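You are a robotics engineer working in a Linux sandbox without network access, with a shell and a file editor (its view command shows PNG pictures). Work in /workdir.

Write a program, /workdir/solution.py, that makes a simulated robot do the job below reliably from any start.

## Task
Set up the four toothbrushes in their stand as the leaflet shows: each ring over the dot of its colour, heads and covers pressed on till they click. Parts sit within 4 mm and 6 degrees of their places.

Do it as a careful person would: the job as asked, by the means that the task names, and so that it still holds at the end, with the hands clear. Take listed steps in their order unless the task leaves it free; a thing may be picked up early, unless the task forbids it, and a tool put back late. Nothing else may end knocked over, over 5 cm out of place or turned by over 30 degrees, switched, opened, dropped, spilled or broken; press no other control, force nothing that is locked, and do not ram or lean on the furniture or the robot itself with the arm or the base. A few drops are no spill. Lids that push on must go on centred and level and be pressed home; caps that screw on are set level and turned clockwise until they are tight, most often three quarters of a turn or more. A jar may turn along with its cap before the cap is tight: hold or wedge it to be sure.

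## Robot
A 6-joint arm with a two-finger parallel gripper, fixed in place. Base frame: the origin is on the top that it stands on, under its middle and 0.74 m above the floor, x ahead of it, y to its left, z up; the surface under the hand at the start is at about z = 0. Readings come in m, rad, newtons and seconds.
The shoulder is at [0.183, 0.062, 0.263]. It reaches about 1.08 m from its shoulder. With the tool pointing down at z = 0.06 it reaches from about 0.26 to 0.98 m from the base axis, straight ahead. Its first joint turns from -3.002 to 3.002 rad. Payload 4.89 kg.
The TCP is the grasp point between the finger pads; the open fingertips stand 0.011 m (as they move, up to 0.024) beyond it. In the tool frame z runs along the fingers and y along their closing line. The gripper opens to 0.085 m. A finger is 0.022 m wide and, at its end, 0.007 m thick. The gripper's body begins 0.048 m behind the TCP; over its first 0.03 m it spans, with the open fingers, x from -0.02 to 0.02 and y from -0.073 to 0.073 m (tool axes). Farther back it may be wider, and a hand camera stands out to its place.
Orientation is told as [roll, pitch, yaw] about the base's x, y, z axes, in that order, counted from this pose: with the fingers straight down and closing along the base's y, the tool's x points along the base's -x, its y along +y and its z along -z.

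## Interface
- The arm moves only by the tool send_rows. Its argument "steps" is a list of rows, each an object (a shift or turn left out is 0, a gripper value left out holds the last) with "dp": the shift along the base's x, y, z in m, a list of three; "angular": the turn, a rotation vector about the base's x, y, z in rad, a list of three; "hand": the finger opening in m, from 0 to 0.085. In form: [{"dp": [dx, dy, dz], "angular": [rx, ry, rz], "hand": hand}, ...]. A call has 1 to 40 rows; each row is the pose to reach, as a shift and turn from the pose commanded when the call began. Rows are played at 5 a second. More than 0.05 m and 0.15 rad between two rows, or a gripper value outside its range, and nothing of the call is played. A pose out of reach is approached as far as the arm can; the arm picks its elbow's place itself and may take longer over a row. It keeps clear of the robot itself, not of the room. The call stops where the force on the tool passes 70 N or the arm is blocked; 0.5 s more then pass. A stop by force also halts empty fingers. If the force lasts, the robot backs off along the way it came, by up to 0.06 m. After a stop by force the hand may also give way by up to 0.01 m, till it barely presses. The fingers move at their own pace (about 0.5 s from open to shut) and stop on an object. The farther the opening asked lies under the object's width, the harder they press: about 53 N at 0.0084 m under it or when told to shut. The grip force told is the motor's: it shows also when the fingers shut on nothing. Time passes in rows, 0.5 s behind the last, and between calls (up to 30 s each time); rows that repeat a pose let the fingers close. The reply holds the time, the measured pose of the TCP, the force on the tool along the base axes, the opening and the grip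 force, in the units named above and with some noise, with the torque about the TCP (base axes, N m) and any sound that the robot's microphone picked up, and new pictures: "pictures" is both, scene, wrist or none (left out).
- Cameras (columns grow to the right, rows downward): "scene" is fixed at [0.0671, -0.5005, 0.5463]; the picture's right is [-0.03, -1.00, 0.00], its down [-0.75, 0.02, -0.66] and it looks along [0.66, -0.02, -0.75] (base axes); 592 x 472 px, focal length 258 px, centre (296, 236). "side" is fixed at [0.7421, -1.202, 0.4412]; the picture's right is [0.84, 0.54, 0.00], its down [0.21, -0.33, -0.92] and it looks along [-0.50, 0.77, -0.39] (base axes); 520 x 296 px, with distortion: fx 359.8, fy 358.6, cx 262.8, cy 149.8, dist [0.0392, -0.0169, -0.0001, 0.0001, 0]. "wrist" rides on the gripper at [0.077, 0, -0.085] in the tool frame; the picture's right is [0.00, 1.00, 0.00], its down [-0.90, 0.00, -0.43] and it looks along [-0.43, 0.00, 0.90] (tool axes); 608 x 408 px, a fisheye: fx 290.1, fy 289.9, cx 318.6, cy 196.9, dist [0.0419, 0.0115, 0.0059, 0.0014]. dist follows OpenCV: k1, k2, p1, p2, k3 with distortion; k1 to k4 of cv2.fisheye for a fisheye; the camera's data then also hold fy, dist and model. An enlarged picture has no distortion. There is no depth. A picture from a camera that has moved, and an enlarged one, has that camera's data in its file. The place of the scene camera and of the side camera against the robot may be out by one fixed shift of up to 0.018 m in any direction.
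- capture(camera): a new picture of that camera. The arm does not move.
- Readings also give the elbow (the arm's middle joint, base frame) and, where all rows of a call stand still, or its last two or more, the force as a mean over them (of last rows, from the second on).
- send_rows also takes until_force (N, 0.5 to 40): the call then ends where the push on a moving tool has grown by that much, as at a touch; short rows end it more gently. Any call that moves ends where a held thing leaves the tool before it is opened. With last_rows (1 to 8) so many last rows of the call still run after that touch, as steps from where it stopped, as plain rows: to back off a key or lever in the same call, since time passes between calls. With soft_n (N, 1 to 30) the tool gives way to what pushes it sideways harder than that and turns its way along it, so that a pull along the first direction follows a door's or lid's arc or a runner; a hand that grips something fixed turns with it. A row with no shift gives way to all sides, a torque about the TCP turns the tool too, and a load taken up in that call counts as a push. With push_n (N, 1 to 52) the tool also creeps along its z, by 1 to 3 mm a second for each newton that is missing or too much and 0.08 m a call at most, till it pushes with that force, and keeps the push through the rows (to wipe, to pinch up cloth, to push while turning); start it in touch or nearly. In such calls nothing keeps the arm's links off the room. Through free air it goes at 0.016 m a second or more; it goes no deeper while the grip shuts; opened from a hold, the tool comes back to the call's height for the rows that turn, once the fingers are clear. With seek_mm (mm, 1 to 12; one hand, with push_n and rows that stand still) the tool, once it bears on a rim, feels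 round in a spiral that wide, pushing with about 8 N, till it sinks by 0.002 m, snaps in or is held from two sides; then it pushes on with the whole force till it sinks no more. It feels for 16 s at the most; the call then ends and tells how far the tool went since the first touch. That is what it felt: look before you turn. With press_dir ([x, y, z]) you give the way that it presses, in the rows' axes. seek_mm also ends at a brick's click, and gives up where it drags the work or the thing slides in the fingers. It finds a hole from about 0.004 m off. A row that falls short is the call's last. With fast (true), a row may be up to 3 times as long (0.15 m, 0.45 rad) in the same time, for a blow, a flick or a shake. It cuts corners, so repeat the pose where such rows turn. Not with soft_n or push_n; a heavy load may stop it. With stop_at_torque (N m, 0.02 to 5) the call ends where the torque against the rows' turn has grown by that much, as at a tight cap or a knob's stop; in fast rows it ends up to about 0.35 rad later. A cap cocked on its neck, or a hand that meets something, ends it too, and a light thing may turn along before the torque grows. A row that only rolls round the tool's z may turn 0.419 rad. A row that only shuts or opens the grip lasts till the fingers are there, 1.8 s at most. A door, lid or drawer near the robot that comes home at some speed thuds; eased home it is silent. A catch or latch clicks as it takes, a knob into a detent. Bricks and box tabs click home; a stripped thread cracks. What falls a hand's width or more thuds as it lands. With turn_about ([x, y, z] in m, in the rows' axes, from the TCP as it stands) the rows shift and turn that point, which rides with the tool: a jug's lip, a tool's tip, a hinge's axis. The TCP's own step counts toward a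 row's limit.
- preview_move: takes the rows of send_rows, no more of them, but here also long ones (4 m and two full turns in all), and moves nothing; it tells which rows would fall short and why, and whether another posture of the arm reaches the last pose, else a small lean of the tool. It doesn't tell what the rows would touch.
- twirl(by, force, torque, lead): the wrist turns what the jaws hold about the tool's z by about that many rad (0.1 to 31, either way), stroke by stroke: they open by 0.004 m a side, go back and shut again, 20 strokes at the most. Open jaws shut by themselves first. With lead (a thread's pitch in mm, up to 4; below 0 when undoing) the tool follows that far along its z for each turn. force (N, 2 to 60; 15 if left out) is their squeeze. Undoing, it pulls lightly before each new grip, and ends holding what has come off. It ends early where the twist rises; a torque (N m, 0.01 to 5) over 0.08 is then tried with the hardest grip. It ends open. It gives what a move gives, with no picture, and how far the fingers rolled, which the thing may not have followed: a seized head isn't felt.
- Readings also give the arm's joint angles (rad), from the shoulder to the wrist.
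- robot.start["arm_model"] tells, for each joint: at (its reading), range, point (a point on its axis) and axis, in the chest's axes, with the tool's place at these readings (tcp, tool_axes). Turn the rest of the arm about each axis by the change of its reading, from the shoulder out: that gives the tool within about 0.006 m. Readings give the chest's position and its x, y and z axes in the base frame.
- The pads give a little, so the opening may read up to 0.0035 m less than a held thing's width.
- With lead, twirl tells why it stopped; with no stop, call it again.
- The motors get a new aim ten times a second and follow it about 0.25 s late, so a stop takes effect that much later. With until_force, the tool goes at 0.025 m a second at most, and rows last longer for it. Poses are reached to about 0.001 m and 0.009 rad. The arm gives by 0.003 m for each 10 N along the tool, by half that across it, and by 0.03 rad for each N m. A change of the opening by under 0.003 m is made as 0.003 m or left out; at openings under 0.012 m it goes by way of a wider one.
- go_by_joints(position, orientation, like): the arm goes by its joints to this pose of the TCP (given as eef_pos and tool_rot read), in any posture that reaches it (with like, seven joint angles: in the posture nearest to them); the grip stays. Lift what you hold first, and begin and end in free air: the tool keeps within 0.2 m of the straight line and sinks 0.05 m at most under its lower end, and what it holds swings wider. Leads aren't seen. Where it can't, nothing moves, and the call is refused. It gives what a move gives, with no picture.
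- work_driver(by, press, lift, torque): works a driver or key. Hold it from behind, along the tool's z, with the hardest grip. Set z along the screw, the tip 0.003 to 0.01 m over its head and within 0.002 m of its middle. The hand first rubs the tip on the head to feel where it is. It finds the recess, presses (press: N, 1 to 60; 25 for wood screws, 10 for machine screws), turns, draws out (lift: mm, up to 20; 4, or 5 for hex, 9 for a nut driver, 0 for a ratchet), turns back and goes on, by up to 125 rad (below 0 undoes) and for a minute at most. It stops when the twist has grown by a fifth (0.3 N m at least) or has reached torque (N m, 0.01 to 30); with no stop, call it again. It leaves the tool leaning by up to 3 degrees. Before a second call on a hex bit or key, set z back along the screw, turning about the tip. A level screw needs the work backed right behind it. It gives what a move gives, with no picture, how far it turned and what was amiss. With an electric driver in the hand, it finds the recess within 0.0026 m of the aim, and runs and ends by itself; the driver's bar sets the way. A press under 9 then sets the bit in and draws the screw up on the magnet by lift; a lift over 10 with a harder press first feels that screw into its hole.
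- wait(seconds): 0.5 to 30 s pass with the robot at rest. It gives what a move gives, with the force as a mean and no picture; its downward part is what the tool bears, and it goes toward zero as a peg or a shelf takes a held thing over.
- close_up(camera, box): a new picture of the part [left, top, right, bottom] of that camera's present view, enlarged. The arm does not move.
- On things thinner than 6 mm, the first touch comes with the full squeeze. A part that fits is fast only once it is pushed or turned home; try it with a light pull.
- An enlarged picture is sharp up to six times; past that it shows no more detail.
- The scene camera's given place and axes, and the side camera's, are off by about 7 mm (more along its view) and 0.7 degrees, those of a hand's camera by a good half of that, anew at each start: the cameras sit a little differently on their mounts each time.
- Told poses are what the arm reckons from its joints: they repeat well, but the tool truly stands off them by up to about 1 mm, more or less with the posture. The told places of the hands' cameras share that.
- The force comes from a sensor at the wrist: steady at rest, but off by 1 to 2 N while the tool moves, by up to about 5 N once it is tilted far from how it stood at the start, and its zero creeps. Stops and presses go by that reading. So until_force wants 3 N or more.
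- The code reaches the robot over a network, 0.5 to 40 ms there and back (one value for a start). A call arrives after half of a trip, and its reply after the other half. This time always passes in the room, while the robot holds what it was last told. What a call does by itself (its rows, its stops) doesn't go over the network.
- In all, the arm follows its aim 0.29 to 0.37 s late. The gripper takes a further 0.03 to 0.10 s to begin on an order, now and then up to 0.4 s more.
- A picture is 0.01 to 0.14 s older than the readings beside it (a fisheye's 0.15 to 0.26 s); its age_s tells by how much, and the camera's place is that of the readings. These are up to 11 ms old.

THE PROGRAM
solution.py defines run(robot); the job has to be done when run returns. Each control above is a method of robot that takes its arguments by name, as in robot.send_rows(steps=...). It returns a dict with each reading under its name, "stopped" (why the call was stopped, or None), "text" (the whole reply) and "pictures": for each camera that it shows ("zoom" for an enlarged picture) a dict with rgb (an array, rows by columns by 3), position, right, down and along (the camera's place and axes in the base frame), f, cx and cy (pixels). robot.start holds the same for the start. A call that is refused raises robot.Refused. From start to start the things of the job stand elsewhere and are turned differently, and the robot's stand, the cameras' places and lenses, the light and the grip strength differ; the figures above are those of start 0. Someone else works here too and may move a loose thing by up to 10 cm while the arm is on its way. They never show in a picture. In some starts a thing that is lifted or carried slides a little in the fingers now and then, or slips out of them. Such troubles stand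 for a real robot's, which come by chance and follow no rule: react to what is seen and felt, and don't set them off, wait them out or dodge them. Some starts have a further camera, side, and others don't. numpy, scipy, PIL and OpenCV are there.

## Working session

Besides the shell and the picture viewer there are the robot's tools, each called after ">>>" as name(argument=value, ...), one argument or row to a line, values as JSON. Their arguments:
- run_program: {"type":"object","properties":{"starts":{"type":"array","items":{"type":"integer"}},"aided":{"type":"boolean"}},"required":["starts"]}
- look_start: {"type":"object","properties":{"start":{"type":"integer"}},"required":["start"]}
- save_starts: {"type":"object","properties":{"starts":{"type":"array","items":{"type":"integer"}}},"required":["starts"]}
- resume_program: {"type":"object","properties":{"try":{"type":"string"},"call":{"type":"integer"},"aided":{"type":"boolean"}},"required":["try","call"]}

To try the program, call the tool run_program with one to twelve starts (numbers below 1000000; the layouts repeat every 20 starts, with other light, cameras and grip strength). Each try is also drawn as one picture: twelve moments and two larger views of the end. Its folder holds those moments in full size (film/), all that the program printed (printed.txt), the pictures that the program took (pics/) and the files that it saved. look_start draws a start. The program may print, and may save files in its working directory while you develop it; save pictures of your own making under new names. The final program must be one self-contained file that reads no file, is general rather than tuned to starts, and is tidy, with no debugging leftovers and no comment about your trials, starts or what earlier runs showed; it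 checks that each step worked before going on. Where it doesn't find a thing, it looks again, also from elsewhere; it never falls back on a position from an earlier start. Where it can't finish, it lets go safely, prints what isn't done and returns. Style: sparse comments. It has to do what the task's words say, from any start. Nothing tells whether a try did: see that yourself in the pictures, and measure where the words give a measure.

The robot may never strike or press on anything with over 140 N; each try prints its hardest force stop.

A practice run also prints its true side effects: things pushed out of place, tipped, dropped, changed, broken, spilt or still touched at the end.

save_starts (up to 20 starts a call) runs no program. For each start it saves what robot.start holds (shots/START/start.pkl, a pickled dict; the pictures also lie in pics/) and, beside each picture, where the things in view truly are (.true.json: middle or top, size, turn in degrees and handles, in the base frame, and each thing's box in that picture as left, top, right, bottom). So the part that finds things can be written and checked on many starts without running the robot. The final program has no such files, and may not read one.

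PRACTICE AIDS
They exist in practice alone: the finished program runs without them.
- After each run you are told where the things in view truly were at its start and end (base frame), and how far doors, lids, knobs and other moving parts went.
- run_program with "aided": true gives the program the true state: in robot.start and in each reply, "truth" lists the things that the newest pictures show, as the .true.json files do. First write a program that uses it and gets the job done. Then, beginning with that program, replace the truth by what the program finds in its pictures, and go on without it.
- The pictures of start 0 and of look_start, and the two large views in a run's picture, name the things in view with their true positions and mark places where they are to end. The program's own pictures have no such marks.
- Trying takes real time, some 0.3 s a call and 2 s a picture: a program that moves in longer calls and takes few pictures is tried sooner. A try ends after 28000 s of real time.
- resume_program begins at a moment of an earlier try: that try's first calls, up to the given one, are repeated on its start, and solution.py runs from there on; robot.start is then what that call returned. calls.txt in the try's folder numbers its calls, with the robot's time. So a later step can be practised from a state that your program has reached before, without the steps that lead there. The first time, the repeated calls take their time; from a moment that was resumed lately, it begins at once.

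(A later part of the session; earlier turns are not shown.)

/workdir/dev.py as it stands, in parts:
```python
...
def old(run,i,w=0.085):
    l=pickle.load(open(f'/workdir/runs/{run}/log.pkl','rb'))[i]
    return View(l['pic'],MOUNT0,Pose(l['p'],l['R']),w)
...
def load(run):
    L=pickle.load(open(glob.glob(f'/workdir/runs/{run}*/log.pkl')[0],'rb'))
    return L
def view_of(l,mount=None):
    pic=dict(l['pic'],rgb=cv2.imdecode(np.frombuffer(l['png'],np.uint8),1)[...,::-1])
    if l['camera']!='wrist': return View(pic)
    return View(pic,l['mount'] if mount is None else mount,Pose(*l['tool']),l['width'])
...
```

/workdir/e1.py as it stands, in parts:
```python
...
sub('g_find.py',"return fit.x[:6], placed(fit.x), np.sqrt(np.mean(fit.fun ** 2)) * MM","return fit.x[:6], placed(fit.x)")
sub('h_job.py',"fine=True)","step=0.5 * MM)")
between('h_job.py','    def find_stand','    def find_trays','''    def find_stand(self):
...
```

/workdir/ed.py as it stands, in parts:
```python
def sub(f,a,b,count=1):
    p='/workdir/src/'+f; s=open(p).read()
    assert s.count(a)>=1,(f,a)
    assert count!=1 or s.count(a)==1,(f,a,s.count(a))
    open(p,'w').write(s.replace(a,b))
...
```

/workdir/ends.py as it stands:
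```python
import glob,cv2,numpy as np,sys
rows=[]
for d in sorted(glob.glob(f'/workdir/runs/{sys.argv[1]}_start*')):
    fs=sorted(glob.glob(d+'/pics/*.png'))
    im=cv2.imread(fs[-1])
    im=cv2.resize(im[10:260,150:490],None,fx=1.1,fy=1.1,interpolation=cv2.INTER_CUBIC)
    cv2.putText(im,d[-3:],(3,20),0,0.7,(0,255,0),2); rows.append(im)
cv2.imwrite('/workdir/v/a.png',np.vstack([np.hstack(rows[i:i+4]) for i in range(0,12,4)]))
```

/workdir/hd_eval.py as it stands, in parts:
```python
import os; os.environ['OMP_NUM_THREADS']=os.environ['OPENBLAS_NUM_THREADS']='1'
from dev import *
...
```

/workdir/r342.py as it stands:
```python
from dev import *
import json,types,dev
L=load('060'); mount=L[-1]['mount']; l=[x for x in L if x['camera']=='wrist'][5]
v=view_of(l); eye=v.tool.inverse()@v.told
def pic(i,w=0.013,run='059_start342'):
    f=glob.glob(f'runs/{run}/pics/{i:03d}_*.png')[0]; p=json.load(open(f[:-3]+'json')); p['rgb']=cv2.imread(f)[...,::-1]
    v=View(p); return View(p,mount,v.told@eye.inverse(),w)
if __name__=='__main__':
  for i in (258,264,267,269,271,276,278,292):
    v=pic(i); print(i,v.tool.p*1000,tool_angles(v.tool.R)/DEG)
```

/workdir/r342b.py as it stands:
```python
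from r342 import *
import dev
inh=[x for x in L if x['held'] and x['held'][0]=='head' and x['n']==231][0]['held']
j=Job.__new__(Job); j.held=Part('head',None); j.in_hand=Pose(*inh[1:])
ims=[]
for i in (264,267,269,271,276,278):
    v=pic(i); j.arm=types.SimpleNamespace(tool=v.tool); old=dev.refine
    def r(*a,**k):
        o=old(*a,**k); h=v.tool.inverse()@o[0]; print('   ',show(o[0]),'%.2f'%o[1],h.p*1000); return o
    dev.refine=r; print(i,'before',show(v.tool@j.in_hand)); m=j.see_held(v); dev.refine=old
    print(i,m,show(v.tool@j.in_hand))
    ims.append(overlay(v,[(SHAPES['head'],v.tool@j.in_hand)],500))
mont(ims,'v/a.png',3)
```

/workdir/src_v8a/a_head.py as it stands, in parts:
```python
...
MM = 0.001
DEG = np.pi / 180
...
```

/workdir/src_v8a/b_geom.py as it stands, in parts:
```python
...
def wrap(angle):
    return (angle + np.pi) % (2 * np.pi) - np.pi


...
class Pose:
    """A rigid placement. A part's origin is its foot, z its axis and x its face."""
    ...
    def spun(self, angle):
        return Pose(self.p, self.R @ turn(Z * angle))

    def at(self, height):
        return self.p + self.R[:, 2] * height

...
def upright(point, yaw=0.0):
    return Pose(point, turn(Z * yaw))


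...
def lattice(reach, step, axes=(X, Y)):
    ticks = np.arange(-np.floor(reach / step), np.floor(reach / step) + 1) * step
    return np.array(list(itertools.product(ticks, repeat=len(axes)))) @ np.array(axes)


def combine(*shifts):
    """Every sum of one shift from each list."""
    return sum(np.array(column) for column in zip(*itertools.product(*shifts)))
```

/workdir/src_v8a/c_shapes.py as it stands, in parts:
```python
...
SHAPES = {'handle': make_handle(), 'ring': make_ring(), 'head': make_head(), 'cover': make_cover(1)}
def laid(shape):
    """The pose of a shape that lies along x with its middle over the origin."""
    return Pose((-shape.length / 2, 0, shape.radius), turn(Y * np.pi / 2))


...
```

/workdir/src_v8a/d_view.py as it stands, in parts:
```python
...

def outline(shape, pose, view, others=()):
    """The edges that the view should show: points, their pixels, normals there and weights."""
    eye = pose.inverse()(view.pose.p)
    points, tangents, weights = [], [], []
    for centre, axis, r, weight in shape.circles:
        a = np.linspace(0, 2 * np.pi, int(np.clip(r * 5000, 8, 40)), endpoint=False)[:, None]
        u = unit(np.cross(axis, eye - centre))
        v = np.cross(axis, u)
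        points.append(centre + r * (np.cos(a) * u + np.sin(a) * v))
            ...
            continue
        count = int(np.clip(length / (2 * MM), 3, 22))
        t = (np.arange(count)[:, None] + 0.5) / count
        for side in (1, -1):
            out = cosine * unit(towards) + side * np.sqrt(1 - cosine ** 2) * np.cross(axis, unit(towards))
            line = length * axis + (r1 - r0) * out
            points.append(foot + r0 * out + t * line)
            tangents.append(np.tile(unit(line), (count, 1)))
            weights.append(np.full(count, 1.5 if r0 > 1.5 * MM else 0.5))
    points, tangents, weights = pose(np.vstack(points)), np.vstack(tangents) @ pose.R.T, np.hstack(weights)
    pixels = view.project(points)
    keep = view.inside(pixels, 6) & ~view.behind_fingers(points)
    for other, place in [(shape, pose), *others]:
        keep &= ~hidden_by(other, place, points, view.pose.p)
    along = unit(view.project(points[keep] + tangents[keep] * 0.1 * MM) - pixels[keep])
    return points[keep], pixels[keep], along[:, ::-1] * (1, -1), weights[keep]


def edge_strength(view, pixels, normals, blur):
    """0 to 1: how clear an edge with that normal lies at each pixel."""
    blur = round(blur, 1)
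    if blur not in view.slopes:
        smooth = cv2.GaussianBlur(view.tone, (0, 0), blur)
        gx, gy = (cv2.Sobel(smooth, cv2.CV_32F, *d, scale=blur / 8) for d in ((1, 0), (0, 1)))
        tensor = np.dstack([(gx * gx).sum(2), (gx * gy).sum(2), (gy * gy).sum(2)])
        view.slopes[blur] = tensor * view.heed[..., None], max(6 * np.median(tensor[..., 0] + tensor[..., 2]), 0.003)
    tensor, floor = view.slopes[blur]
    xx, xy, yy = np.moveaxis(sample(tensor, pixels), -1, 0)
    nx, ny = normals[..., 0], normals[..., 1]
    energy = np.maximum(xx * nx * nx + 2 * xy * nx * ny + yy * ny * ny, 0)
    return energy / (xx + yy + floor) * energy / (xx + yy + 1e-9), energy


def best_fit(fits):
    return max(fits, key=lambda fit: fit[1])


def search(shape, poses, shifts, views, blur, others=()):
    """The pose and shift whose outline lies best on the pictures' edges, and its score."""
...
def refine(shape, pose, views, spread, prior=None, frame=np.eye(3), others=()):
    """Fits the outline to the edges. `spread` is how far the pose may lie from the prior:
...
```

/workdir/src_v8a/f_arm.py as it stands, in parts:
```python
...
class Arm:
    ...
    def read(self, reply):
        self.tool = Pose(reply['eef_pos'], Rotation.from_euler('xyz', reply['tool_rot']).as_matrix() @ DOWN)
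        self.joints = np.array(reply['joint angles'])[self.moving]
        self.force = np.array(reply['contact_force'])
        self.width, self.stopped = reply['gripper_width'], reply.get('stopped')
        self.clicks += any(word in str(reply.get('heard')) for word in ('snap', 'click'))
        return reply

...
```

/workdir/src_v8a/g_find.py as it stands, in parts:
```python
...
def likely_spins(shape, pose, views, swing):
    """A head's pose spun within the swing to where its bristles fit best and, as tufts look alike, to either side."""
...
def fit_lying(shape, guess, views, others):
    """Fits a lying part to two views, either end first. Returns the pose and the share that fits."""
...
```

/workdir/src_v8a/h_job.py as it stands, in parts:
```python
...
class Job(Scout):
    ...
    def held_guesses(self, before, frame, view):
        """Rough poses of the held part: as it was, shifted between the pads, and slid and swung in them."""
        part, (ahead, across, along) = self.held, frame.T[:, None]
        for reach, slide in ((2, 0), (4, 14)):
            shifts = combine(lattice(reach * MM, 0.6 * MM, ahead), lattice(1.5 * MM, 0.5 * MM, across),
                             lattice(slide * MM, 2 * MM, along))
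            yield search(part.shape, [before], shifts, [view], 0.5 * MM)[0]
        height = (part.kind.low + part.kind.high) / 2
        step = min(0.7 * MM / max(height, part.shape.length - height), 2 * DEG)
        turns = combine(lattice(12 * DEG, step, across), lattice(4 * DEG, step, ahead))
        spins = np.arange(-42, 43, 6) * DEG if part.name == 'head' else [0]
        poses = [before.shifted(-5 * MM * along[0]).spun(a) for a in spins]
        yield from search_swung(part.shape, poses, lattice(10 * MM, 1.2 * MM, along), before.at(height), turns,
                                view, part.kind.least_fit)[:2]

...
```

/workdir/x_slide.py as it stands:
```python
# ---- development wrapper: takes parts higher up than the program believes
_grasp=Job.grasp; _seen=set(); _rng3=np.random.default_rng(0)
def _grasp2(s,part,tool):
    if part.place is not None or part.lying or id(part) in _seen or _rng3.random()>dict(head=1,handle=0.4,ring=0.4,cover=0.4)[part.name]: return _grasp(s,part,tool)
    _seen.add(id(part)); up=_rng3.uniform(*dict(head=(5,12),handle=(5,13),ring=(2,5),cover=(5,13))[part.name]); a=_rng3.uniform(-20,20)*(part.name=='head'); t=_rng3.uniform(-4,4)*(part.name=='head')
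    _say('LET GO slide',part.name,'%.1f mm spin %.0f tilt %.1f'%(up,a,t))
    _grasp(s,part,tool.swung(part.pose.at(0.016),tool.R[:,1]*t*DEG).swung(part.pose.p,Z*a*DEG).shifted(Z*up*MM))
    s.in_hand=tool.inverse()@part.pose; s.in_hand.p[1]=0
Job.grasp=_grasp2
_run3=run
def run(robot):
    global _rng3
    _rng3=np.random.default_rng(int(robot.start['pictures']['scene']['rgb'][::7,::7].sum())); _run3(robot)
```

```bash
cd /workdir && cat > tw.py <<'E'
import os; os.environ['OMP_NUM_THREADS']=os.environ['OPENBLAS_NUM_THREADS']='1'
from dev import *
import dev
from multiprocessing import Pool
cv2.setNumThreads(1)
H=SHAPES['head']; _src=open('/workdir/src_v8a/d_view.py').read()
exec(_src[_src.index('def outline'):_src.index('def edge_strength')].replace("1.5 if r0 > 1.5 * MM else 0.5","1.5 if r0 > 1.5 * MM else TW"),vars(dev))
def loc(v,start,onbrush):
    shifts=combine(lattice(1.4*MM,0.7*MM),lattice(9*MM,MM,[Z])) if onbrush else lattice(8*MM,0.7*MM)
    spread=[0.0005,0.0005,0.01,0.015,0.015,0.3] if onbrush else [0.01,0.01,1e-4,0.015,0.015,0.3]; fits=[]
    for poses in ([start],[start.spun(a) for a in np.arange(-180,180,8)*DEG]):
        pose,_=search(H,poses,shifts,[v],0.5*MM); prior=Pose([*start.p[:2],pose.p[2]],pose.R)
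        fits.append(best_fit(refine(H,s,[v],spread,prior) for s in likely_spins(H,pose,[v],16*DEG)))
        if fits[-1][1]>0.56: break
    return best_fit(fits)
def one(d):
    rng=np.random.default_rng(1); out=[]
    for i,l in enumerate(pickle.load(open(d+'/log.pkl','rb'))):
        if not isinstance(l,dict) or not l['truth'] or l['camera']!='wrist' or l['held']: continue
        F=[f for f in l['fits'] if f[0]=='head']; T=[t for t in l['truth'] if 'head' in t['name']]
        G=[f for f in l['fits'] if f[0]=='ring' and f[3]>0.55 and f[1][2]>0.1]
        if F and T:
            _,p,R,q=max(F,key=lambda f:f[3]); pose=Pose(p,R); t=min(T,key=lambda t:np.linalg.norm(t['centre']-pose.at(0.033)))
            if pose.tilt>0.1 or np.linalg.norm(t['centre']-pose.at(0.033))>0.004: continue
            v=view_of(l); true=t['yaw']*DEG-np.pi/2; st=upright(p+rng.normal(0,0.3*MM,3)*(1,1,0),true+rng.normal(0,5*DEG)); row=[int(p[2]>0.1)]
            for dev.TW in (0.5,1.5):
                o,sh=loc(v,st,p[2]>0.1); row+=[sh,wrap(o.yaw-true)/DEG]
            out.append(row)
        elif rng.random()<0.35:
            F=[f for f in l['fits'] if f[0] in('handle','ring','cover') and f[3]>0.4 and Pose(f[1],f[2]).tilt<0.1]
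            if not F: continue
            n,p,R,q=F[-1]; on=(n=='handle' and p[2]>0.006)
            if n!='handle' and p[2]>0.1: continue
            st=upright(p+Z*0.127*on,rng.uniform(-3,3))
            if any(np.linalg.norm(t['centre']-st.at(0.033))<0.02 for t in T): continue
            v=view_of(l); row=[2+on]
            for dev.TW in (0.5,1.5): row+=[loc(v,st,on)[1],0]
            out.append(row)
    return out
if __name__=='__main__':
    E=np.array(sum(Pool(2).map(one,sorted(glob.glob('/workdir/runs/04[24]_start*'))[::2],1),[]))
    for h,name in enumerate(('peg','brush','none/table','none/brush')):
        e=E[E[:,0]==h]
        for j in (1,3): print(name,len(e),'TW',j/2,'share',np.quantile(e[:,j],[0,.05,.5,.95,1]),'yaw rms %.2f'%np.sqrt((e[:,j+1]**2).mean()),np.sort(abs(e[:,j+1]))[-5:])
E
time python3 tw.py
```

```text
peg 48 TW 0.5 share [0.7  0.72 0.76 0.8  0.81] yaw rms 0.34 [0.55 0.72 0.75 0.78 0.89]
peg 48 TW 1.5 share [0.69 0.71 0.75 0.8  0.81] yaw rms 0.34 [0.57 0.65 0.75 0.81 0.84]
brush 53 TW 0.5 share [0.68 0.71 0.77 0.81 0.81] yaw rms 0.37 [0.7  0.71 0.72 0.73 0.86]
brush 53 TW 1.5 share [0.7  0.71 0.77 0.81 0.82] yaw rms 0.37 [0.7  0.71 0.73 0.73 0.85]
none/table 55 TW 0.5 share [0.19 0.21 0.28 0.43 0.5 ] yaw rms 0.00 [0. 0. 0. 0. 0.]
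none/table 55 TW 1.5 share [0.18 0.19 0.24 0.42 0.5 ] yaw rms 0.00 [0. 0. 0. 0. 0.]
none/brush 43 TW 0.5 share [0.06 0.09 0.17 0.26 0.29] yaw rms 0.00 [0. 0. 0. 0. 0.]
none/brush 43 TW 1.5 share [0.06 0.09 0.16 0.26 0.29] yaw rms 0.00 [0. 0. 0. 0. 0.]
real	2m0.376s
user	3m49.494s
sys	0m1.605s
```

```bash
cd /workdir && cat > tw2.py <<'E'
from tw import *
def one2(d):
    out=[]; L=pickle.load(open(d+'/log.pkl','rb'))
    for i,l in enumerate(L):
        if not isinstance(l,dict) or not l['truth'] or l['camera']!='wrist' or l['held'] or i==0: continue
        F=[f for f in l['fits'] if f[0]=='head' and Pose(f[1],f[2]).tilt>0.8]; T=[t for t in l['truth'] if 'head' in t['name']]
        if not F or not any(f[0]=='stem' for f in l['fits']) or L[i-1]['camera']!='wrist': continue
        _,p,R,q=F[-1]; pose=Pose(p,R); t=min(T,key=lambda t:np.linalg.norm(t['centre']-pose.at(0.033)),default=None)
        views=[view_of(L[i-1]),view_of(l)]; guess=upright(pose.at(H.length/2)*(1,1,0)+Z*max(0,pose.at(H.length/2)[2]-0.007),pose.heading+0.05)@laid(H); row=[q,1000*np.linalg.norm(t['centre']-pose.at(0.033)) if t else 99]
        for dev.TW in (0.5,1.5):
            o,sh=fit_lying(H,guess,views,[]); row+=[sh,1000*np.linalg.norm(t['centre']-o.at(0.033)) if t else 99]
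        out.append(row)
    return out
if __name__=='__main__':
    E=np.array(sum(Pool(2).map(one2,[d for d in sorted(glob.glob('/workdir/runs/05[3-7]_start*')+glob.glob('/workdir/runs/061_start*')) if os.path.exists(d+'/log.pkl')],1),[]))
    print(len(E)); print(E[np.argsort(E[:,0])])
E
time python3 tw2.py
```

```text
126
[[  0.07  74.47   0.08  82.67   0.08  89.13]
 [  0.08  78.32   0.08  97.85   0.08  97.85]
 [  0.09 163.63   0.1  151.55   0.11 151.58]
 [  0.1  489.6    0.13 497.33   0.1  496.8 ]
 [  0.11 203.72   0.1  214.58   0.1  214.99]
 [  0.13 277.62   0.19 279.72   0.15 279.58]
 [  0.15  53.5    0.14  61.84   0.15  62.81]
 [  0.15 244.91   0.18 249.85   0.17 249.86]
 [  0.15 358.33   0.15 379.08   0.13 378.85]
 [  0.15 576.14   0.18 574.95   0.16 574.97]
 [  0.16 114.05   0.17 112.49   0.14 112.97]
 [  0.16 508.51   0.17 514.88   0.16 514.9 ]
 [  0.16 448.53   0.21 455.03   0.16 455.35]
 [  0.16 535.61   0.16 529.43   0.17 533.36]
 [  0.17 325.64   0.16 325.83   0.17 325.6 ]
 [  0.17 396.23   0.17 390.89   0.13 390.27]
 [  0.17 320.96   0.17 322.18   0.17 321.73]
 [  0.17 330.39   0.17 333.49   0.16 333.74]
 [  0.17 314.21   0.23 298.78   0.24 300.56]
 [  0.17 100.46   0.2  100.76   0.19 100.39]
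 [  0.17 102.57   0.19 102.32   0.16 102.14]
 [  0.17 571.38   0.15 579.49   0.14 576.01]
 [  0.18  63.26   0.2   67.29   0.15  71.61]
 [  0.18 100.12   0.18 100.08   0.19  99.9 ]
 [  0.18  76.94   0.18  80.62   0.18  81.26]
 [  0.18 336.31   0.18 335.36   0.16 335.34]
 [  0.19 286.15   0.19 281.64   0.19 281.54]
 [  0.19 201.7    0.19 203.53   0.17 211.33]
 [  0.19 331.06   0.24 318.79   0.18 318.98]
 [  0.19 299.4    0.21 303.09   0.21 302.94]
 [  0.2   68.34   0.22  53.88   0.19  53.88]
 [  0.2  329.38   0.23 330.52   0.21 330.76]
 [  0.2  472.72   0.24 479.02   0.21 479.13]
 [  0.2  377.35   0.2  377.36   0.2  377.69]
 [  0.2  344.84   0.25 340.58   0.25 340.2 ]
 [  0.21  69.33   0.22  56.38   0.17  55.78]
 [  0.21 370.34   0.22 363.41   0.22 363.41]
 [  0.21 514.94   0.21 519.84   0.15 517.71]
 [  0.21 354.96   0.22 352.65   0.2  352.67]
 [  0.21 521.97   0.23 526.53   0.22 526.15]
 [  0.22 280.42   0.18 282.8    0.16 282.77]
 [  0.22 279.72   0.15 300.04   0.15 300.14]
 [  0.23 449.01   0.33 462.65   0.3  462.67]
 [  0.23  44.42   0.19  55.61   0.15  53.77]
 [  0.23 167.28   0.19 188.46   0.19 188.58]
 [  0.24 252.79   0.16 253.91   0.16 253.9 ]
 [  0.25 378.69   0.22 375.49   0.22 375.35]
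 [  0.3  401.01   0.2  412.21   0.18 412.22]
 [  0.3  348.97   0.25 349.06   0.25 348.85]
 [  0.3  548.65   0.24 549.79   0.23 549.82]
 [  0.3  323.78   0.29 323.77   0.27 323.77]
 [  0.31  10.03   0.29   4.5    0.26   3.64]
 [  0.31   6.24   0.56   0.94   0.55   0.94]
 [  0.34   4.75   0.58   1.11   0.56   1.11]
 [  0.37   3.13   0.55   1.68   0.53   1.71]
 [  0.38   6.35   0.58   0.76   0.6    0.72]
 [  0.41   5.58   0.56   0.75   0.53   0.71]
 [  0.42   7.96   0.61   0.68   0.6    0.68]
 [  0.47   1.16   0.49   1.19   0.5    1.2 ]
 [  0.48   1.2    0.49   1.19   0.47   1.24]
 [  0.48   1.3    0.51   1.27   0.48   1.19]
 [  0.48   1.13   0.31   4.07   0.31   3.75]
 [  0.49   1.35   0.47   1.36   0.48   1.37]
 [  0.5    1.31   0.5    1.3    0.52   1.34]
 [  0.5    0.94   0.51   0.93   0.53   0.86]
 [  0.5    1.97   0.53   1.95   0.49   1.98]
 [  0.51   1.84   0.51   1.79   0.52   1.78]
 [  0.51   1.13   0.51   1.13   0.49   1.13]
 [  0.52   1.07   0.52   1.07   0.52   1.09]
 [  0.52   2.03   0.51   2.02   0.5    2.01]
 [  0.52   1.28   0.53   1.22   0.54   1.23]
 [  0.52   1.57   0.52   1.57   0.52   1.77]
 [  0.52   0.81   0.48   0.66   0.45   0.66]
 [  0.53   1.11   0.52   1.06   0.51   1.06]
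 [  0.53   1.37   0.57   1.4    0.55   1.42]
 [  0.54   1.47   0.53   1.47   0.49   1.44]
 [  0.54   1.76   0.53   1.75   0.52   1.75]
 [  0.54   0.98   0.54   0.97   0.53   0.98]
 [  0.54   1.04   0.53   1.05   0.49   1.05]
 [  0.54   0.99   0.52   1.02   0.51   1.02]
 [  0.54   1.14   0.53   1.16   0.51   1.16]
 [  0.54   0.9    0.53   0.91   0.52   0.91]
 [  0.54   1.4    0.54   1.4    0.53   1.4 ]
 [  0.55   1.31   0.53   1.32   0.56   1.28]
 [  0.55   1.4    0.55   1.35   0.56   1.35]
 [  0.55   1.41   0.55   1.4    0.55   1.3 ]
 [  0.55   1.63   0.47   1.66   0.48   1.66]
 [  0.55   1.25   0.56   1.25   0.55   1.21]
 [  0.55   1.17   0.58   1.07   0.58   1.1 ]
 [  0.56   1.11   0.55   1.12   0.54   1.12]
 [  0.56   0.7    0.54   0.7    0.6    0.68]
 [  0.56   0.79   0.56   0.79   0.55   0.79]
 [  0.56   1.16   0.56   1.16   0.55   1.16]
 [  0.56   1.55   0.57   1.51   0.58   1.51]
 [  0.56   1.23   0.48   1.22   0.5    1.24]
 [  0.56   1.13   0.57   1.13   0.61   1.17]
 [  0.57   1.02   0.57   1.01   0.56   1.  ]
 [  0.57   1.67   0.56   1.66   0.56   1.65]
 [  0.57   1.58   0.57   1.58   0.58   1.57]
 [  0.57   1.92   0.59   1.93   0.57   1.92]
 [  0.57   0.48   0.58   0.48   0.58   0.49]
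 [  0.58   1.2    0.58   1.19   0.58   1.19]
 [  0.58   0.79   0.57   0.8    0.58   0.78]
 [  0.58   0.8    0.58   0.79   0.59   0.81]
 [  0.58   1.05   0.47   0.93   0.45   0.93]
 [  0.59   0.99   0.57   0.93   0.56   0.92]
 [  0.59   1.71   0.58   1.72   0.56   1.73]
 [  0.59   0.91   0.59   0.92   0.6    0.91]
 [  0.59   1.12   0.58   1.12   0.58   1.15]
 [  0.59   1.2    0.58   1.21   0.56   1.21]
 [  0.59   1.1    0.55   1.1    0.59   1.1 ]
 [  0.6    0.44   0.61   0.44   0.61   0.42]
 [  0.6    0.28   0.42   0.24   0.45   0.29]
 [  0.6    0.87   0.6    0.86   0.59   0.87]
 [  0.6    1.26   0.59   1.24   0.54   1.18]
 [  0.6    0.49   0.59   0.62   0.6    0.61]
 [  0.6    0.64   0.61   0.64   0.59   0.64]
 [  0.6    1.42   0.56   1.5    0.6    1.4 ]
 [  0.61   1.15   0.59   1.07   0.57   1.08]
 [  0.62   1.07   0.62   1.08   0.6    1.07]
 [  0.62   0.91   0.42   1.01   0.41   1.  ]
 [  0.62   0.81   0.62   0.81   0.61   0.81]
 [  0.63   0.86   0.51   0.88   0.5    0.88]
 [  0.63   0.91   0.55   0.97   0.54   0.97]
 [  0.65   1.77   0.51   1.75   0.5    1.74]
 [  0.66   0.79   0.53   0.8    0.52   0.8 ]]
real	8m31.152s
user	13m12.389s
sys	0m1.563s
```

```bash
cd /workdir && cat > /tmp/e.py <<'E'
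from ed import *
sub('d_view.py',"weights.append(np.full(count, 1.5 if r0 > 1.5 * MM else 0.5))","weights.append(np.full(count, 1.5))")
sub('h_job.py',"view, part.kind.least_fit)[:2]","view, part.kind.least_fit)[:8]")
E
PYTHONPATH=/workdir python3 /tmp/e.py && unset NEW; SET=slid python3 hd_eval.py head v8c; python3 r342b.py | tail -12; cp -r src src_v8b; python3 build.py dbg.py x_slide.py; cat summ.py | head -30
```

```text
v8c  80 bad 2 unseen 0 share q [0.57 0.59 0.62 0.66] yaw |.| q [ 0.45  0.98 39.65] time 0.9721923928125001
061_start5 101 [64.   -2.36 -1.17 -2.9  -2.47  9.28  8.    0.65 15.   16.02  1.93]
061_start5 121 [ 65.    -0.12   0.39  -0.46 179.54   1.18   2.     0.62   9.     2.32   1.1 ]
    [ 293.14 -576.13  167.83] yaw -103.0 tilt 3.96 0.30 [ 2.15  1.16 56.63]
    [ 292.81 -576.24  167.27] yaw -108.0 tilt 3.79 0.26 [ 1.88  1.33 57.2 ]
    [ 292.05 -576.63  169.35] yaw -10.8 tilt 4.41 0.26 [ 1.1   1.86 55.16]
    [ 291.96 -576.62  169.16] yaw -5.9 tilt 4.21 0.31 [ 1.02  1.86 55.36]
    [ 291.89 -576.59  169.07] yaw -19.7 tilt 4.34 0.29 [ 0.94  1.84 55.45]
    [ 295.17 -578.02  175.1 ] yaw -93.4 tilt 9.25 0.31 [ 4.11  2.65 49.26]
    [ 295.26 -577.98  175.19] yaw -84.3 tilt 9.61 0.32 [ 4.19  2.6  49.15]
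    [ 296.15 -577.72  175.44] yaw -91.6 tilt 9.69 0.32 [ 5.    2.19 48.86]
    [ 288.36 -574.87  176.76] yaw -103.1 tilt 12.02 0.32 [-3.23  0.78 47.97]
    [ 288.35 -574.7   176.78] yaw -99.9 tilt 11.98 0.35 [-3.28  0.62 47.95]
    [ 288.07 -574.57  176.39] yaw -107.2 tilt 12.26 0.35 [-3.55  0.54 48.36]
278 0.00014582983999141983 [ 292.21 -575.62  182.05] yaw -65.2 tilt 2.93
import sys,re,glob
for d in sorted(glob.glob('/workdir/runs/%s_start*'%sys.argv[1]),key=lambda d:int(d.split('start')[-1])):
    L=open(d+'/trace.txt').read().split('\n'); print('==',d.split('/')[-1]); cur=''; out=[]; last=''; stack=[]; per={}
    for l in L:
        t=l[4:].strip() if len(l)>4 else ''; n=l[:4].strip()
        if t.startswith('> install'): cur=t[10:]
        if t.startswith('LET GO'): out.append('%s [%s] %s'%(n,cur,t))
        if t.startswith('> '):
            stack=[t.split()[1]]
            if stack[0] in('enter','fit_on','carry','search_for','stand_up','park','twist','review','drag'): per.setdefault(cur,{}).setdefault(stack[0],0); per[cur][stack[0]]+=1
        if t.startswith('!') and t!=last: out.append('%s [%s] %s'%(n,cur,t[2:70]))
        if t.startswith('NEW') and len(sys.argv)>2: out.append('%s [%s] %s'%(n,cur,t))
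        if 'Traceback' in l or 'Error' in l: out.append(l[:150])
        m=re.match(r'= (0\.\d+)$',t)
        if m and stack==['see_held'] and float(m[1])>0.003: out.append('%s [%s] slid %s'%(n,cur,m[1]))
        if t=='= None' and stack==['see_held']: out.append('%s [%s] unseen'%(n,cur))
        last=t
    for k,v in per.items():
        odd={a:b for a,b in v.items() if b>1 or a not in('enter','fit_on','carry','twist')}
        if odd: out.append('   %s: %s'%(k,' '.join('%s×%d'%i for i in odd.items())))
    print('\n'.join(out[:40]+out[40:][-6:]))
```

```bash
cd /workdir && python3 r342b.py | grep -v "^    "
```

```text
264 before [ 297.01 -577.24  182.79] yaw -93.8 tilt 0.87
264 0.015187910368969689 [ 296.83 -578.4   172.94] yaw -103.3 tilt 4.36
267 before [ 294.02 -575.61  182.15] yaw -64.7 tilt 2.55
267 0.00041917048397756415 [ 293.91 -575.62  182.07] yaw -65.2 tilt 2.66
269 before [ 289.82 -575.22  185.53] yaw -65.7 tilt 4.26
269 0.00044894558789498786 [ 289.55 -575.28  185.34] yaw -65.9 tilt 4.31
271 before [ 293.55 -576.71  169.52] yaw -64.4 tilt 4.01
271 0.0003115960929233818 [ 293.7  -576.72  169.67] yaw -64.2 tilt 4.08
276 before [ 290.5  -575.13  176.66] yaw -65.2 tilt 4.39
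276 0.00023842300965385124 [ 290.6  -575.12  176.77] yaw -65.4 tilt 4.37
278 before [ 292.17 -575.65  182.05] yaw -65.4 tilt 3.01
278 0.00014582983999141983 [ 292.21 -575.62  182.05] yaw -65.2 tilt 2.93
```

>>> run_program(
  starts=[5,14,1,4,7,13],
  aided=true,
)

```text
start 5: the program ran to its end; ended at 675 s after 423 calls; force stops 0; side effects: none; picture: runs/062_start5/film.png
truly, at the start (base frame, m): toothbrush stand middle [0.42, -0.538, 0.018], turned 67.0 degrees; toothbrush handle middle [0.293, -0.918, 0.078], turned 90.0 degrees; blue marker ring middle [0.448, -0.861, 0.004], turned -123.0 degrees; toothbrush handle middle [0.294, -0.858, 0.078], turned 90.0 degrees; pink marker ring middle [0.369, -0.918, 0.008], turned 90.0 degrees; toothbrush handle middle [0.294, -0.798, 0.078], turned 90.0 degrees; green marker ring middle [0.37, -0.738, 0.008], turned 90.0 degrees; toothbrush handle middle [0.294, -0.738, 0.078], turned 90.0 degrees; orange marker ring middle [0.448, -0.756, 0.004], turned -2.0 degrees; sonic brush head middle [0.374, -0.35, 0.037], turned 90.0 degrees; travel cover middle [0.297, -0.35, 0.047], turned 90.0 degrees; sonic brush head middle [0.374, -0.29, 0.037], turned 90.0 degrees; travel cover middle [0.297, -0.29, 0.047], turned 90.0 degrees; sonic brush head middle [0.374, -0.23, 0.037], turned 90.0 degrees; travel cover middle [0.297, -0.23, 0.047], turned 90.0 degrees; sonic brush head middle [0.374, -0.17, 0.037], turned 90.0 degrees
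truly, at the end (base frame, m): toothbrush stand middle [0.42, -0.538, 0.018], turned 67.0 degrees; toothbrush handle middle [0.386, -0.622, 0.082], turned 66.0 degrees; blue marker ring middle [0.386, -0.622, 0.13], turned -114.0 degrees; toothbrush handle middle [0.408, -0.567, 0.082], turned 67.0 degrees; pink marker ring middle [0.408, -0.567, 0.13], turned -162.0 degrees; toothbrush handle middle [0.432, -0.51, 0.082], turned 66.0 degrees; green marker ring middle [0.431, -0.509, 0.13], turned 37.0 degrees; toothbrush handle middle [0.455, -0.456, 0.082], turned 66.0 degrees; orange marker ring middle [0.455, -0.456, 0.13], turned -25.0 degrees; sonic brush head middle [0.456, -0.456, 0.168], turned 67.0 degrees; travel cover middle [0.455, -0.456, 0.163], turned 57.0 degrees; sonic brush head middle [0.432, -0.51, 0.168], turned 67.0 degrees; travel cover middle [0.432, -0.51, 0.163], turned 67.0 degrees; sonic brush head middle [0.409, -0.567, 0.168], turned 67.0 degrees; travel cover middle [0.408, -0.567, 0.163], turned 67.0 degrees; sonic brush head middle [0.386, -0.622, 0.168], turned 68.0 degrees
real 817 s, cpu 52 s, pictures 108

start 14: the program ran to its end; ended at 651 s after 395 calls; force stops 0; side effects: none; picture: runs/062_start14/film.png
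truly, at the start (base frame, m): toothbrush stand middle [0.398, -0.538, 0.018], turned 124.0 degrees; toothbrush handle middle [0.297, -0.93, 0.078], turned 90.0 degrees; blue marker ring middle [0.456, -0.835, 0.004], turned -123.0 degrees; toothbrush handle middle [0.297, -0.87, 0.078], turned 90.0 degrees; pink marker ring middle [0.373, -0.93, 0.008], turned 90.0 degrees; toothbrush handle middle [0.297, -0.81, 0.078], turned 90.0 degrees; green marker ring middle [0.373, -0.75, 0.008], turned 90.0 degrees; toothbrush handle middle [0.297, -0.75, 0.078], turned 90.0 degrees; orange marker ring middle [0.389, -0.792, 0.008], turned 148.0 degrees; sonic brush head middle [0.374, -0.35, 0.037], turned 90.0 degrees; travel cover middle [0.297, -0.35, 0.047], turned 90.0 degrees; sonic brush head middle [0.374, -0.29, 0.037], turned 90.0 degrees; travel cover middle [0.297, -0.29, 0.047], turned 90.0 degrees; sonic brush head middle [0.374, -0.23, 0.037], turned 90.0 degrees; travel cover middle [0.297, -0.23, 0.047], turned 90.0 degrees; sonic brush head middle [0.374, -0.17, 0.037], turned 90.0 degrees
truly, at the end (base frame, m): toothbrush stand middle [0.398, -0.538, 0.018], turned 124.0 degrees; toothbrush handle middle [0.448, -0.612, 0.082], turned 124.0 degrees; blue marker ring middle [0.448, -0.612, 0.13], turned -62.0 degrees; toothbrush handle middle [0.415, -0.563, 0.082], turned 123.0 degrees; pink marker ring middle [0.415, -0.564, 0.13], turned 104.0 degrees; toothbrush handle middle [0.381, -0.513, 0.082], turned 124.0 degrees; green marker ring middle [0.38, -0.513, 0.13], turned 144.0 degrees; toothbrush handle middle [0.346, -0.464, 0.082], turned 123.0 degrees; orange marker ring middle [0.346, -0.464, 0.13], turned 170.0 degrees; sonic brush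 head middle [0.347, -0.463, 0.168], turned 124.0 degrees; travel cover middle [0.346, -0.464, 0.163], turned 43.0 degrees; sonic brush head middle [0.381, -0.513, 0.168], turned 124.0 degrees; travel cover middle [0.381, -0.513, 0.163], turned 33.0 degrees; sonic brush head middle [0.416, -0.563, 0.168], turned 125.0 degrees; travel cover middle [0.415, -0.563, 0.163], turned 124.0 degrees; sonic brush head middle [0.449, -0.611, 0.168], turned 123.0 degrees
real 817 s, cpu 54 s, pictures 102

start 1: the program ran to its end; ended at 661 s after 411 calls; force stops 0; side effects: none; picture: runs/062_start1/film.png
truly, at the start (base frame, m): toothbrush stand middle [0.238, -0.542, 0.018], turned 73.0 degrees; toothbrush handle middle [0.197, -0.93, 0.078], turned 90.0 degrees; blue marker ring middle [0.243, -0.785, 0.008], turned -2.0 degrees; toothbrush handle middle [0.197, -0.87, 0.078], turned 90.0 degrees; pink marker ring middle [0.273, -0.93, 0.008], turned 90.0 degrees; toothbrush handle middle [0.197, -0.81, 0.078], turned 90.0 degrees; green marker ring middle [0.273, -0.75, 0.008], turned 90.0 degrees; toothbrush handle middle [0.197, -0.75, 0.078], turned 90.0 degrees; orange marker ring middle [0.339, -0.781, 0.004], turned -108.0 degrees; sonic brush head middle [0.268, -0.352, 0.037], turned 84.0 degrees; travel cover middle [0.191, -0.343, 0.047], turned 84.0 degrees; sonic brush head middle [0.274, -0.292, 0.037], turned 84.0 degrees; travel cover middle [0.198, -0.284, 0.047], turned 84.0 degrees; sonic brush head middle [0.281, -0.232, 0.037], turned 84.0 degrees; travel cover middle [0.204, -0.224, 0.047], turned 84.0 degrees; sonic brush head middle [0.287, -0.173, 0.037], turned 84.0 degrees
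truly, at the end (base frame, m): toothbrush stand middle [0.238, -0.542, 0.018], turned 73.0 degrees; toothbrush handle middle [0.21, -0.628, 0.082], turned 72.0 degrees; blue marker ring middle [0.211, -0.627, 0.13], turned 1.0 degrees; toothbrush handle middle [0.229, -0.571, 0.082], turned 72.0 degrees; pink marker ring middle [0.228, -0.571, 0.13], turned -167.0 degrees; toothbrush handle middle [0.247, -0.513, 0.082], turned 72.0 degrees; green marker ring middle [0.247, -0.513, 0.13], turned 63.0 degrees; toothbrush handle middle [0.264, -0.455, 0.082], turned 72.0 degrees; orange marker ring middle [0.264, -0.455, 0.13], turned -136.0 degrees; sonic brush head middle [0.264, -0.455, 0.168], turned 73.0 degrees; travel cover middle [0.264, -0.455, 0.163], turned -8.0 degrees; sonic brush head middle [0.247, -0.514, 0.168], turned 73.0 degrees; travel cover middle [0.247, -0.513, 0.163], turned 72.0 degrees; sonic brush head middle [0.229, -0.571, 0.168], turned 73.0 degrees; travel cover middle [0.229, -0.571, 0.163], turned 133.0 degrees; sonic brush head middle [0.211, -0.628, 0.168], turned 72.0 degrees
real 814 s, cpu 53 s, pictures 103

start 4: the program ran to its end; ended at 631 s after 398 calls; force stops 0; side effects: none; picture: runs/062_start4/film.png
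truly, at the start (base frame, m): toothbrush stand middle [0.396, -0.557, 0.018], turned 133.0 degrees; toothbrush handle middle [0.297, -0.93, 0.078], turned 90.0 degrees; blue marker ring middle [0.387, -0.869, 0.008], turned 63.0 degrees; toothbrush handle middle [0.297, -0.87, 0.078], turned 90.0 degrees; pink marker ring middle [0.373, -0.93, 0.008], turned 90.0 degrees; toothbrush handle middle [0.297, -0.81, 0.078], turned 90.0 degrees; green marker ring middle [0.373, -0.75, 0.008], turned 90.0 degrees; toothbrush handle middle [0.297, -0.75, 0.078], turned 90.0 degrees; orange marker ring middle [0.432, -0.857, 0.004], turned 3.0 degrees; sonic brush head middle [0.374, -0.35, 0.037], turned 90.0 degrees; travel cover middle [0.297, -0.35, 0.047], turned 90.0 degrees; sonic brush head middle [0.374, -0.29, 0.037], turned 90.0 degrees; travel cover middle [0.297, -0.29, 0.047], turned 90.0 degrees; sonic brush head middle [0.374, -0.23, 0.037], turned 90.0 degrees; travel cover middle [0.297, -0.23, 0.047], turned 90.0 degrees; sonic brush head middle [0.374, -0.17, 0.037], turned 90.0 degrees
truly, at the end (base frame, m): toothbrush stand middle [0.396, -0.557, 0.018], turned 133.0 degrees; toothbrush handle middle [0.458, -0.623, 0.082], turned 131.0 degrees; blue marker ring middle [0.458, -0.623, 0.13], turned 61.0 degrees; toothbrush handle middle [0.416, -0.579, 0.082], turned 132.0 degrees; pink marker ring middle [0.416, -0.578, 0.13], turned -123.0 degrees; toothbrush handle middle [0.375, -0.535, 0.082], turned 132.0 degrees; green marker ring middle [0.374, -0.535, 0.13], turned 63.0 degrees; toothbrush handle middle [0.334, -0.492, 0.082], turned 135.0 degrees; orange marker ring middle [0.335, -0.492, 0.13], turned 66.0 degrees; sonic brush head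 middle [0.335, -0.492, 0.168], turned 135.0 degrees; travel cover middle [0.334, -0.492, 0.163], turned 127.0 degrees; sonic brush head middle [0.375, -0.535, 0.168], turned 133.0 degrees; travel cover middle [0.375, -0.535, 0.163], turned 129.0 degrees; sonic brush head middle [0.417, -0.578, 0.168], turned 133.0 degrees; travel cover middle [0.416, -0.578, 0.163], turned 42.0 degrees; sonic brush head middle [0.458, -0.622, 0.168], turned 132.0 degrees
real 796 s, cpu 49 s, pictures 107

start 7: the program ran to its end; ended at 728 s after 434 calls; force stops 0; side effects: none; picture: runs/062_start7/film.png
truly, at the start (base frame, m): toothbrush stand middle [0.356, -0.527, 0.018], turned 50.0 degrees; toothbrush handle middle [0.297, -0.93, 0.078], turned 90.0 degrees; blue marker ring middle [0.354, -0.869, 0.008], turned -48.0 degrees; toothbrush handle middle [0.297, -0.87, 0.078], turned 90.0 degrees; pink marker ring middle [0.373, -0.93, 0.008], turned 90.0 degrees; toothbrush handle middle [0.297, -0.81, 0.078], turned 90.0 degrees; green marker ring middle [0.373, -0.75, 0.008], turned 90.0 degrees; toothbrush handle middle [0.297, -0.75, 0.078], turned 90.0 degrees; orange marker ring middle [0.445, -0.79, 0.004], turned -145.0 degrees; sonic brush head middle [0.374, -0.35, 0.037], turned 90.0 degrees; travel cover middle [0.297, -0.35, 0.047], turned 90.0 degrees; sonic brush head middle [0.374, -0.29, 0.037], turned 90.0 degrees; travel cover middle [0.297, -0.29, 0.047], turned 90.0 degrees; sonic brush head middle [0.374, -0.23, 0.037], turned 90.0 degrees; travel cover middle [0.297, -0.23, 0.047], turned 90.0 degrees; sonic brush head middle [0.374, -0.17, 0.037], turned 90.0 degrees
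truly, at the end (base frame, m): toothbrush stand middle [0.356, -0.527, 0.018], turned 50.0 degrees; toothbrush handle middle [0.297, -0.596, 0.082], turned 48.0 degrees; blue marker ring middle [0.297, -0.596, 0.13], turned -10.0 degrees; toothbrush handle middle [0.336, -0.549, 0.082], turned 50.0 degrees; pink marker ring middle [0.336, -0.549, 0.13], turned 39.0 degrees; toothbrush handle middle [0.375, -0.504, 0.082], turned 49.0 degrees; green marker ring middle [0.375, -0.504, 0.13], turned -10.0 degrees; toothbrush handle middle [0.413, -0.458, 0.082], turned 50.0 degrees; orange marker ring middle [0.413, -0.458, 0.13], turned -164.0 degrees; sonic brush head middle [0.414, -0.458, 0.168], turned 50.0 degrees; travel cover middle [0.413, -0.458, 0.163], turned -35.0 degrees; sonic brush head middle [0.375, -0.505, 0.168], turned 50.0 degrees; travel cover middle [0.375, -0.504, 0.163], turned -41.0 degrees; sonic brush head middle [0.337, -0.55, 0.168], turned 50.0 degrees; travel cover middle [0.336, -0.549, 0.163], turned 180.0 degrees; sonic brush head middle [0.298, -0.597, 0.168], turned 49.0 degrees
real 857 s, cpu 49 s, pictures 105

start 13: the program ran to its end; ended at 685 s after 429 calls; force stops 0; side effects: none; picture: runs/062_start13/film.png
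truly, at the start (base frame, m): toothbrush stand middle [0.353, -0.544, 0.018], turned 61.0 degrees; toothbrush handle middle [0.247, -0.93, 0.078], turned 90.0 degrees; blue marker ring middle [0.301, -0.837, 0.008], turned 124.0 degrees; toothbrush handle middle [0.247, -0.87, 0.078], turned 90.0 degrees; pink marker ring middle [0.323, -0.93, 0.008], turned 90.0 degrees; toothbrush handle middle [0.247, -0.81, 0.078], turned 90.0 degrees; green marker ring middle [0.323, -0.75, 0.008], turned 90.0 degrees; toothbrush handle middle [0.247, -0.75, 0.078], turned 90.0 degrees; orange marker ring middle [0.404, -0.768, 0.004], turned -126.0 degrees; sonic brush head middle [0.335, -0.355, 0.037], turned 95.0 degrees; travel cover middle [0.259, -0.362, 0.047], turned 95.0 degrees; sonic brush head middle [0.33, -0.295, 0.037], turned 95.0 degrees; travel cover middle [0.253, -0.302, 0.047], turned 95.0 degrees; sonic brush head middle [0.324, -0.235, 0.037], turned 95.0 degrees; travel cover middle [0.248, -0.242, 0.047], turned 95.0 degrees; sonic brush head middle [0.319, -0.176, 0.037], turned 95.0 degrees
truly, at the end (base frame, m): toothbrush stand middle [0.353, -0.544, 0.018], turned 61.0 degrees; toothbrush handle middle [0.31, -0.624, 0.082], turned 61.0 degrees; blue marker ring middle [0.31, -0.624, 0.13], turned 105.0 degrees; toothbrush handle middle [0.338, -0.571, 0.082], turned 61.0 degrees; pink marker ring middle [0.338, -0.571, 0.13], turned 151.0 degrees; toothbrush handle middle [0.368, -0.518, 0.082], turned 59.0 degrees; green marker ring middle [0.368, -0.517, 0.13], turned 51.0 degrees; toothbrush handle middle [0.396, -0.465, 0.082], turned 62.0 degrees; orange marker ring middle [0.396, -0.465, 0.13], turned -89.0 degrees; sonic brush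 head middle [0.397, -0.465, 0.168], turned 61.0 degrees; travel cover middle [0.396, -0.465, 0.163], turned 51.0 degrees; sonic brush head middle [0.368, -0.518, 0.168], turned 60.0 degrees; travel cover middle [0.368, -0.518, 0.163], turned 61.0 degrees; sonic brush head middle [0.338, -0.571, 0.168], turned 60.0 degrees; travel cover middle [0.338, -0.571, 0.163], turned 61.0 degrees; sonic brush head middle [0.31, -0.624, 0.168], turned 61.0 degrees
real 828 s, cpu 54 s, pictures 109
```

```bash
cd /workdir && python3 summ.py 062 | grep -v "LET GO" | cut -c1-150 | head -120; python3 ends.py 062
```

```text
== 062_start1
31 [handle 3] slid 0.0114
50 [handle 2] slid 0.0143
67 [handle 1] slid 0.0077
84 [handle 0] slid 0.0091
117 [greenring 2] Trouble('the fingers did not close on it')
195 [head 3] slid 0.0075
222 [head 2] slid 0.0161
249 [head 1] slid 0.0145
280 [head 0] slid 0.0133
335 [cover 2] slid 0.0092
384 [cover 0] slid 0.0062
   greenring 2: fit_on×2 review×1
== 062_start4
32 [handle 3] slid 0.0078
51 [handle 2] slid 0.0133
104 [orangering 3] slid 0.0033
159 [bluering 0] slid 0.0032
177 [head 3] slid 0.0175
205 [head 2] slid 0.0160
230 [head 1] slid 0.0099
266 [head 0] slid 0.0166
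291 [cover 3] slid 0.0116
   handle 0: fit_on×2
   cover 3: fit_on×2
== 062_start5
47 [handle 2] slid 0.0149
117 [orangering 3] slid 0.0031
150 [pinkring 1] Trouble('the fingers did not close on it')
195 [bluering 0] slid 0.0035
214 [head 3] slid 0.0119
240 [head 2] slid 0.0116
268 [head 1] slid 0.0203
296 [head 0] slid 0.0140
397 [cover 0] slid 0.0068
   pinkring 1: fit_on×2 review×1
== 062_start7
50 [handle 2] slid 0.0039
143 [pinkring 1] Trouble('the fingers did not close on it')
200 [head 3] slid 0.0164
226 [head 2] slid 0.0100
254 [head 1] slid 0.0115
276 [head 0] Trouble('the arm could not get there')
350 [cover 2] slid 0.0073
405 [cover 0] slid 0.0064
   pinkring 1: fit_on×2 review×1
   head 0: fit_on×2 review×1
== 062_start13
48 [handle 2] slid 0.0117
83 [handle 0] Trouble('the arm could not get there')
122 [orangering 3] slid 0.0045
156 [pinkring 1] Trouble('the fingers did not close on it')
214 [head 3] slid 0.0131
242 [head 2] slid 0.0117
270 [head 1] slid 0.0130
301 [head 0] slid 0.0095
328 [cover 3] slid 0.0061
   handle 0: fit_on×2 review×1
   pinkring 1: fit_on×2 review×1
== 062_start14
47 [handle 2] slid 0.0086
59 [handle 1] Trouble('the arm could not get there')
79 [handle 1] slid 0.0049
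96 [handle 0] slid 0.0114
188 [head 3] slid 0.0144
213 [head 2] slid 0.0173
215 [head 2] slid 0.0054
243 [head 1] slid 0.0193
271 [head 0] slid 0.0212
299 [cover 3] slid 0.0084
322 [cover 2] slid 0.0051
   handle 1: fit_on×2 review×1Traceback (most recent call last):
  File "/workdir/ends.py", line 8, in <module>
    cv2.imwrite('/workdir/v/a.png',np.vstack([np.hstack(rows[i:i+4]) for i in range(0,12,4)]))
                                              ~~~~~~~~~^^^^^^^^^^^^^
    return _nx.concatenate(arrs, 1, dtype=dtype, casting=casting)
           ~~~~~~~~~~~~~~~^^^^^^^^^^^^^^^^^^^^^^^^^^^^^^^^^^^^^^^
ValueError: need at least one array to concatenate
```

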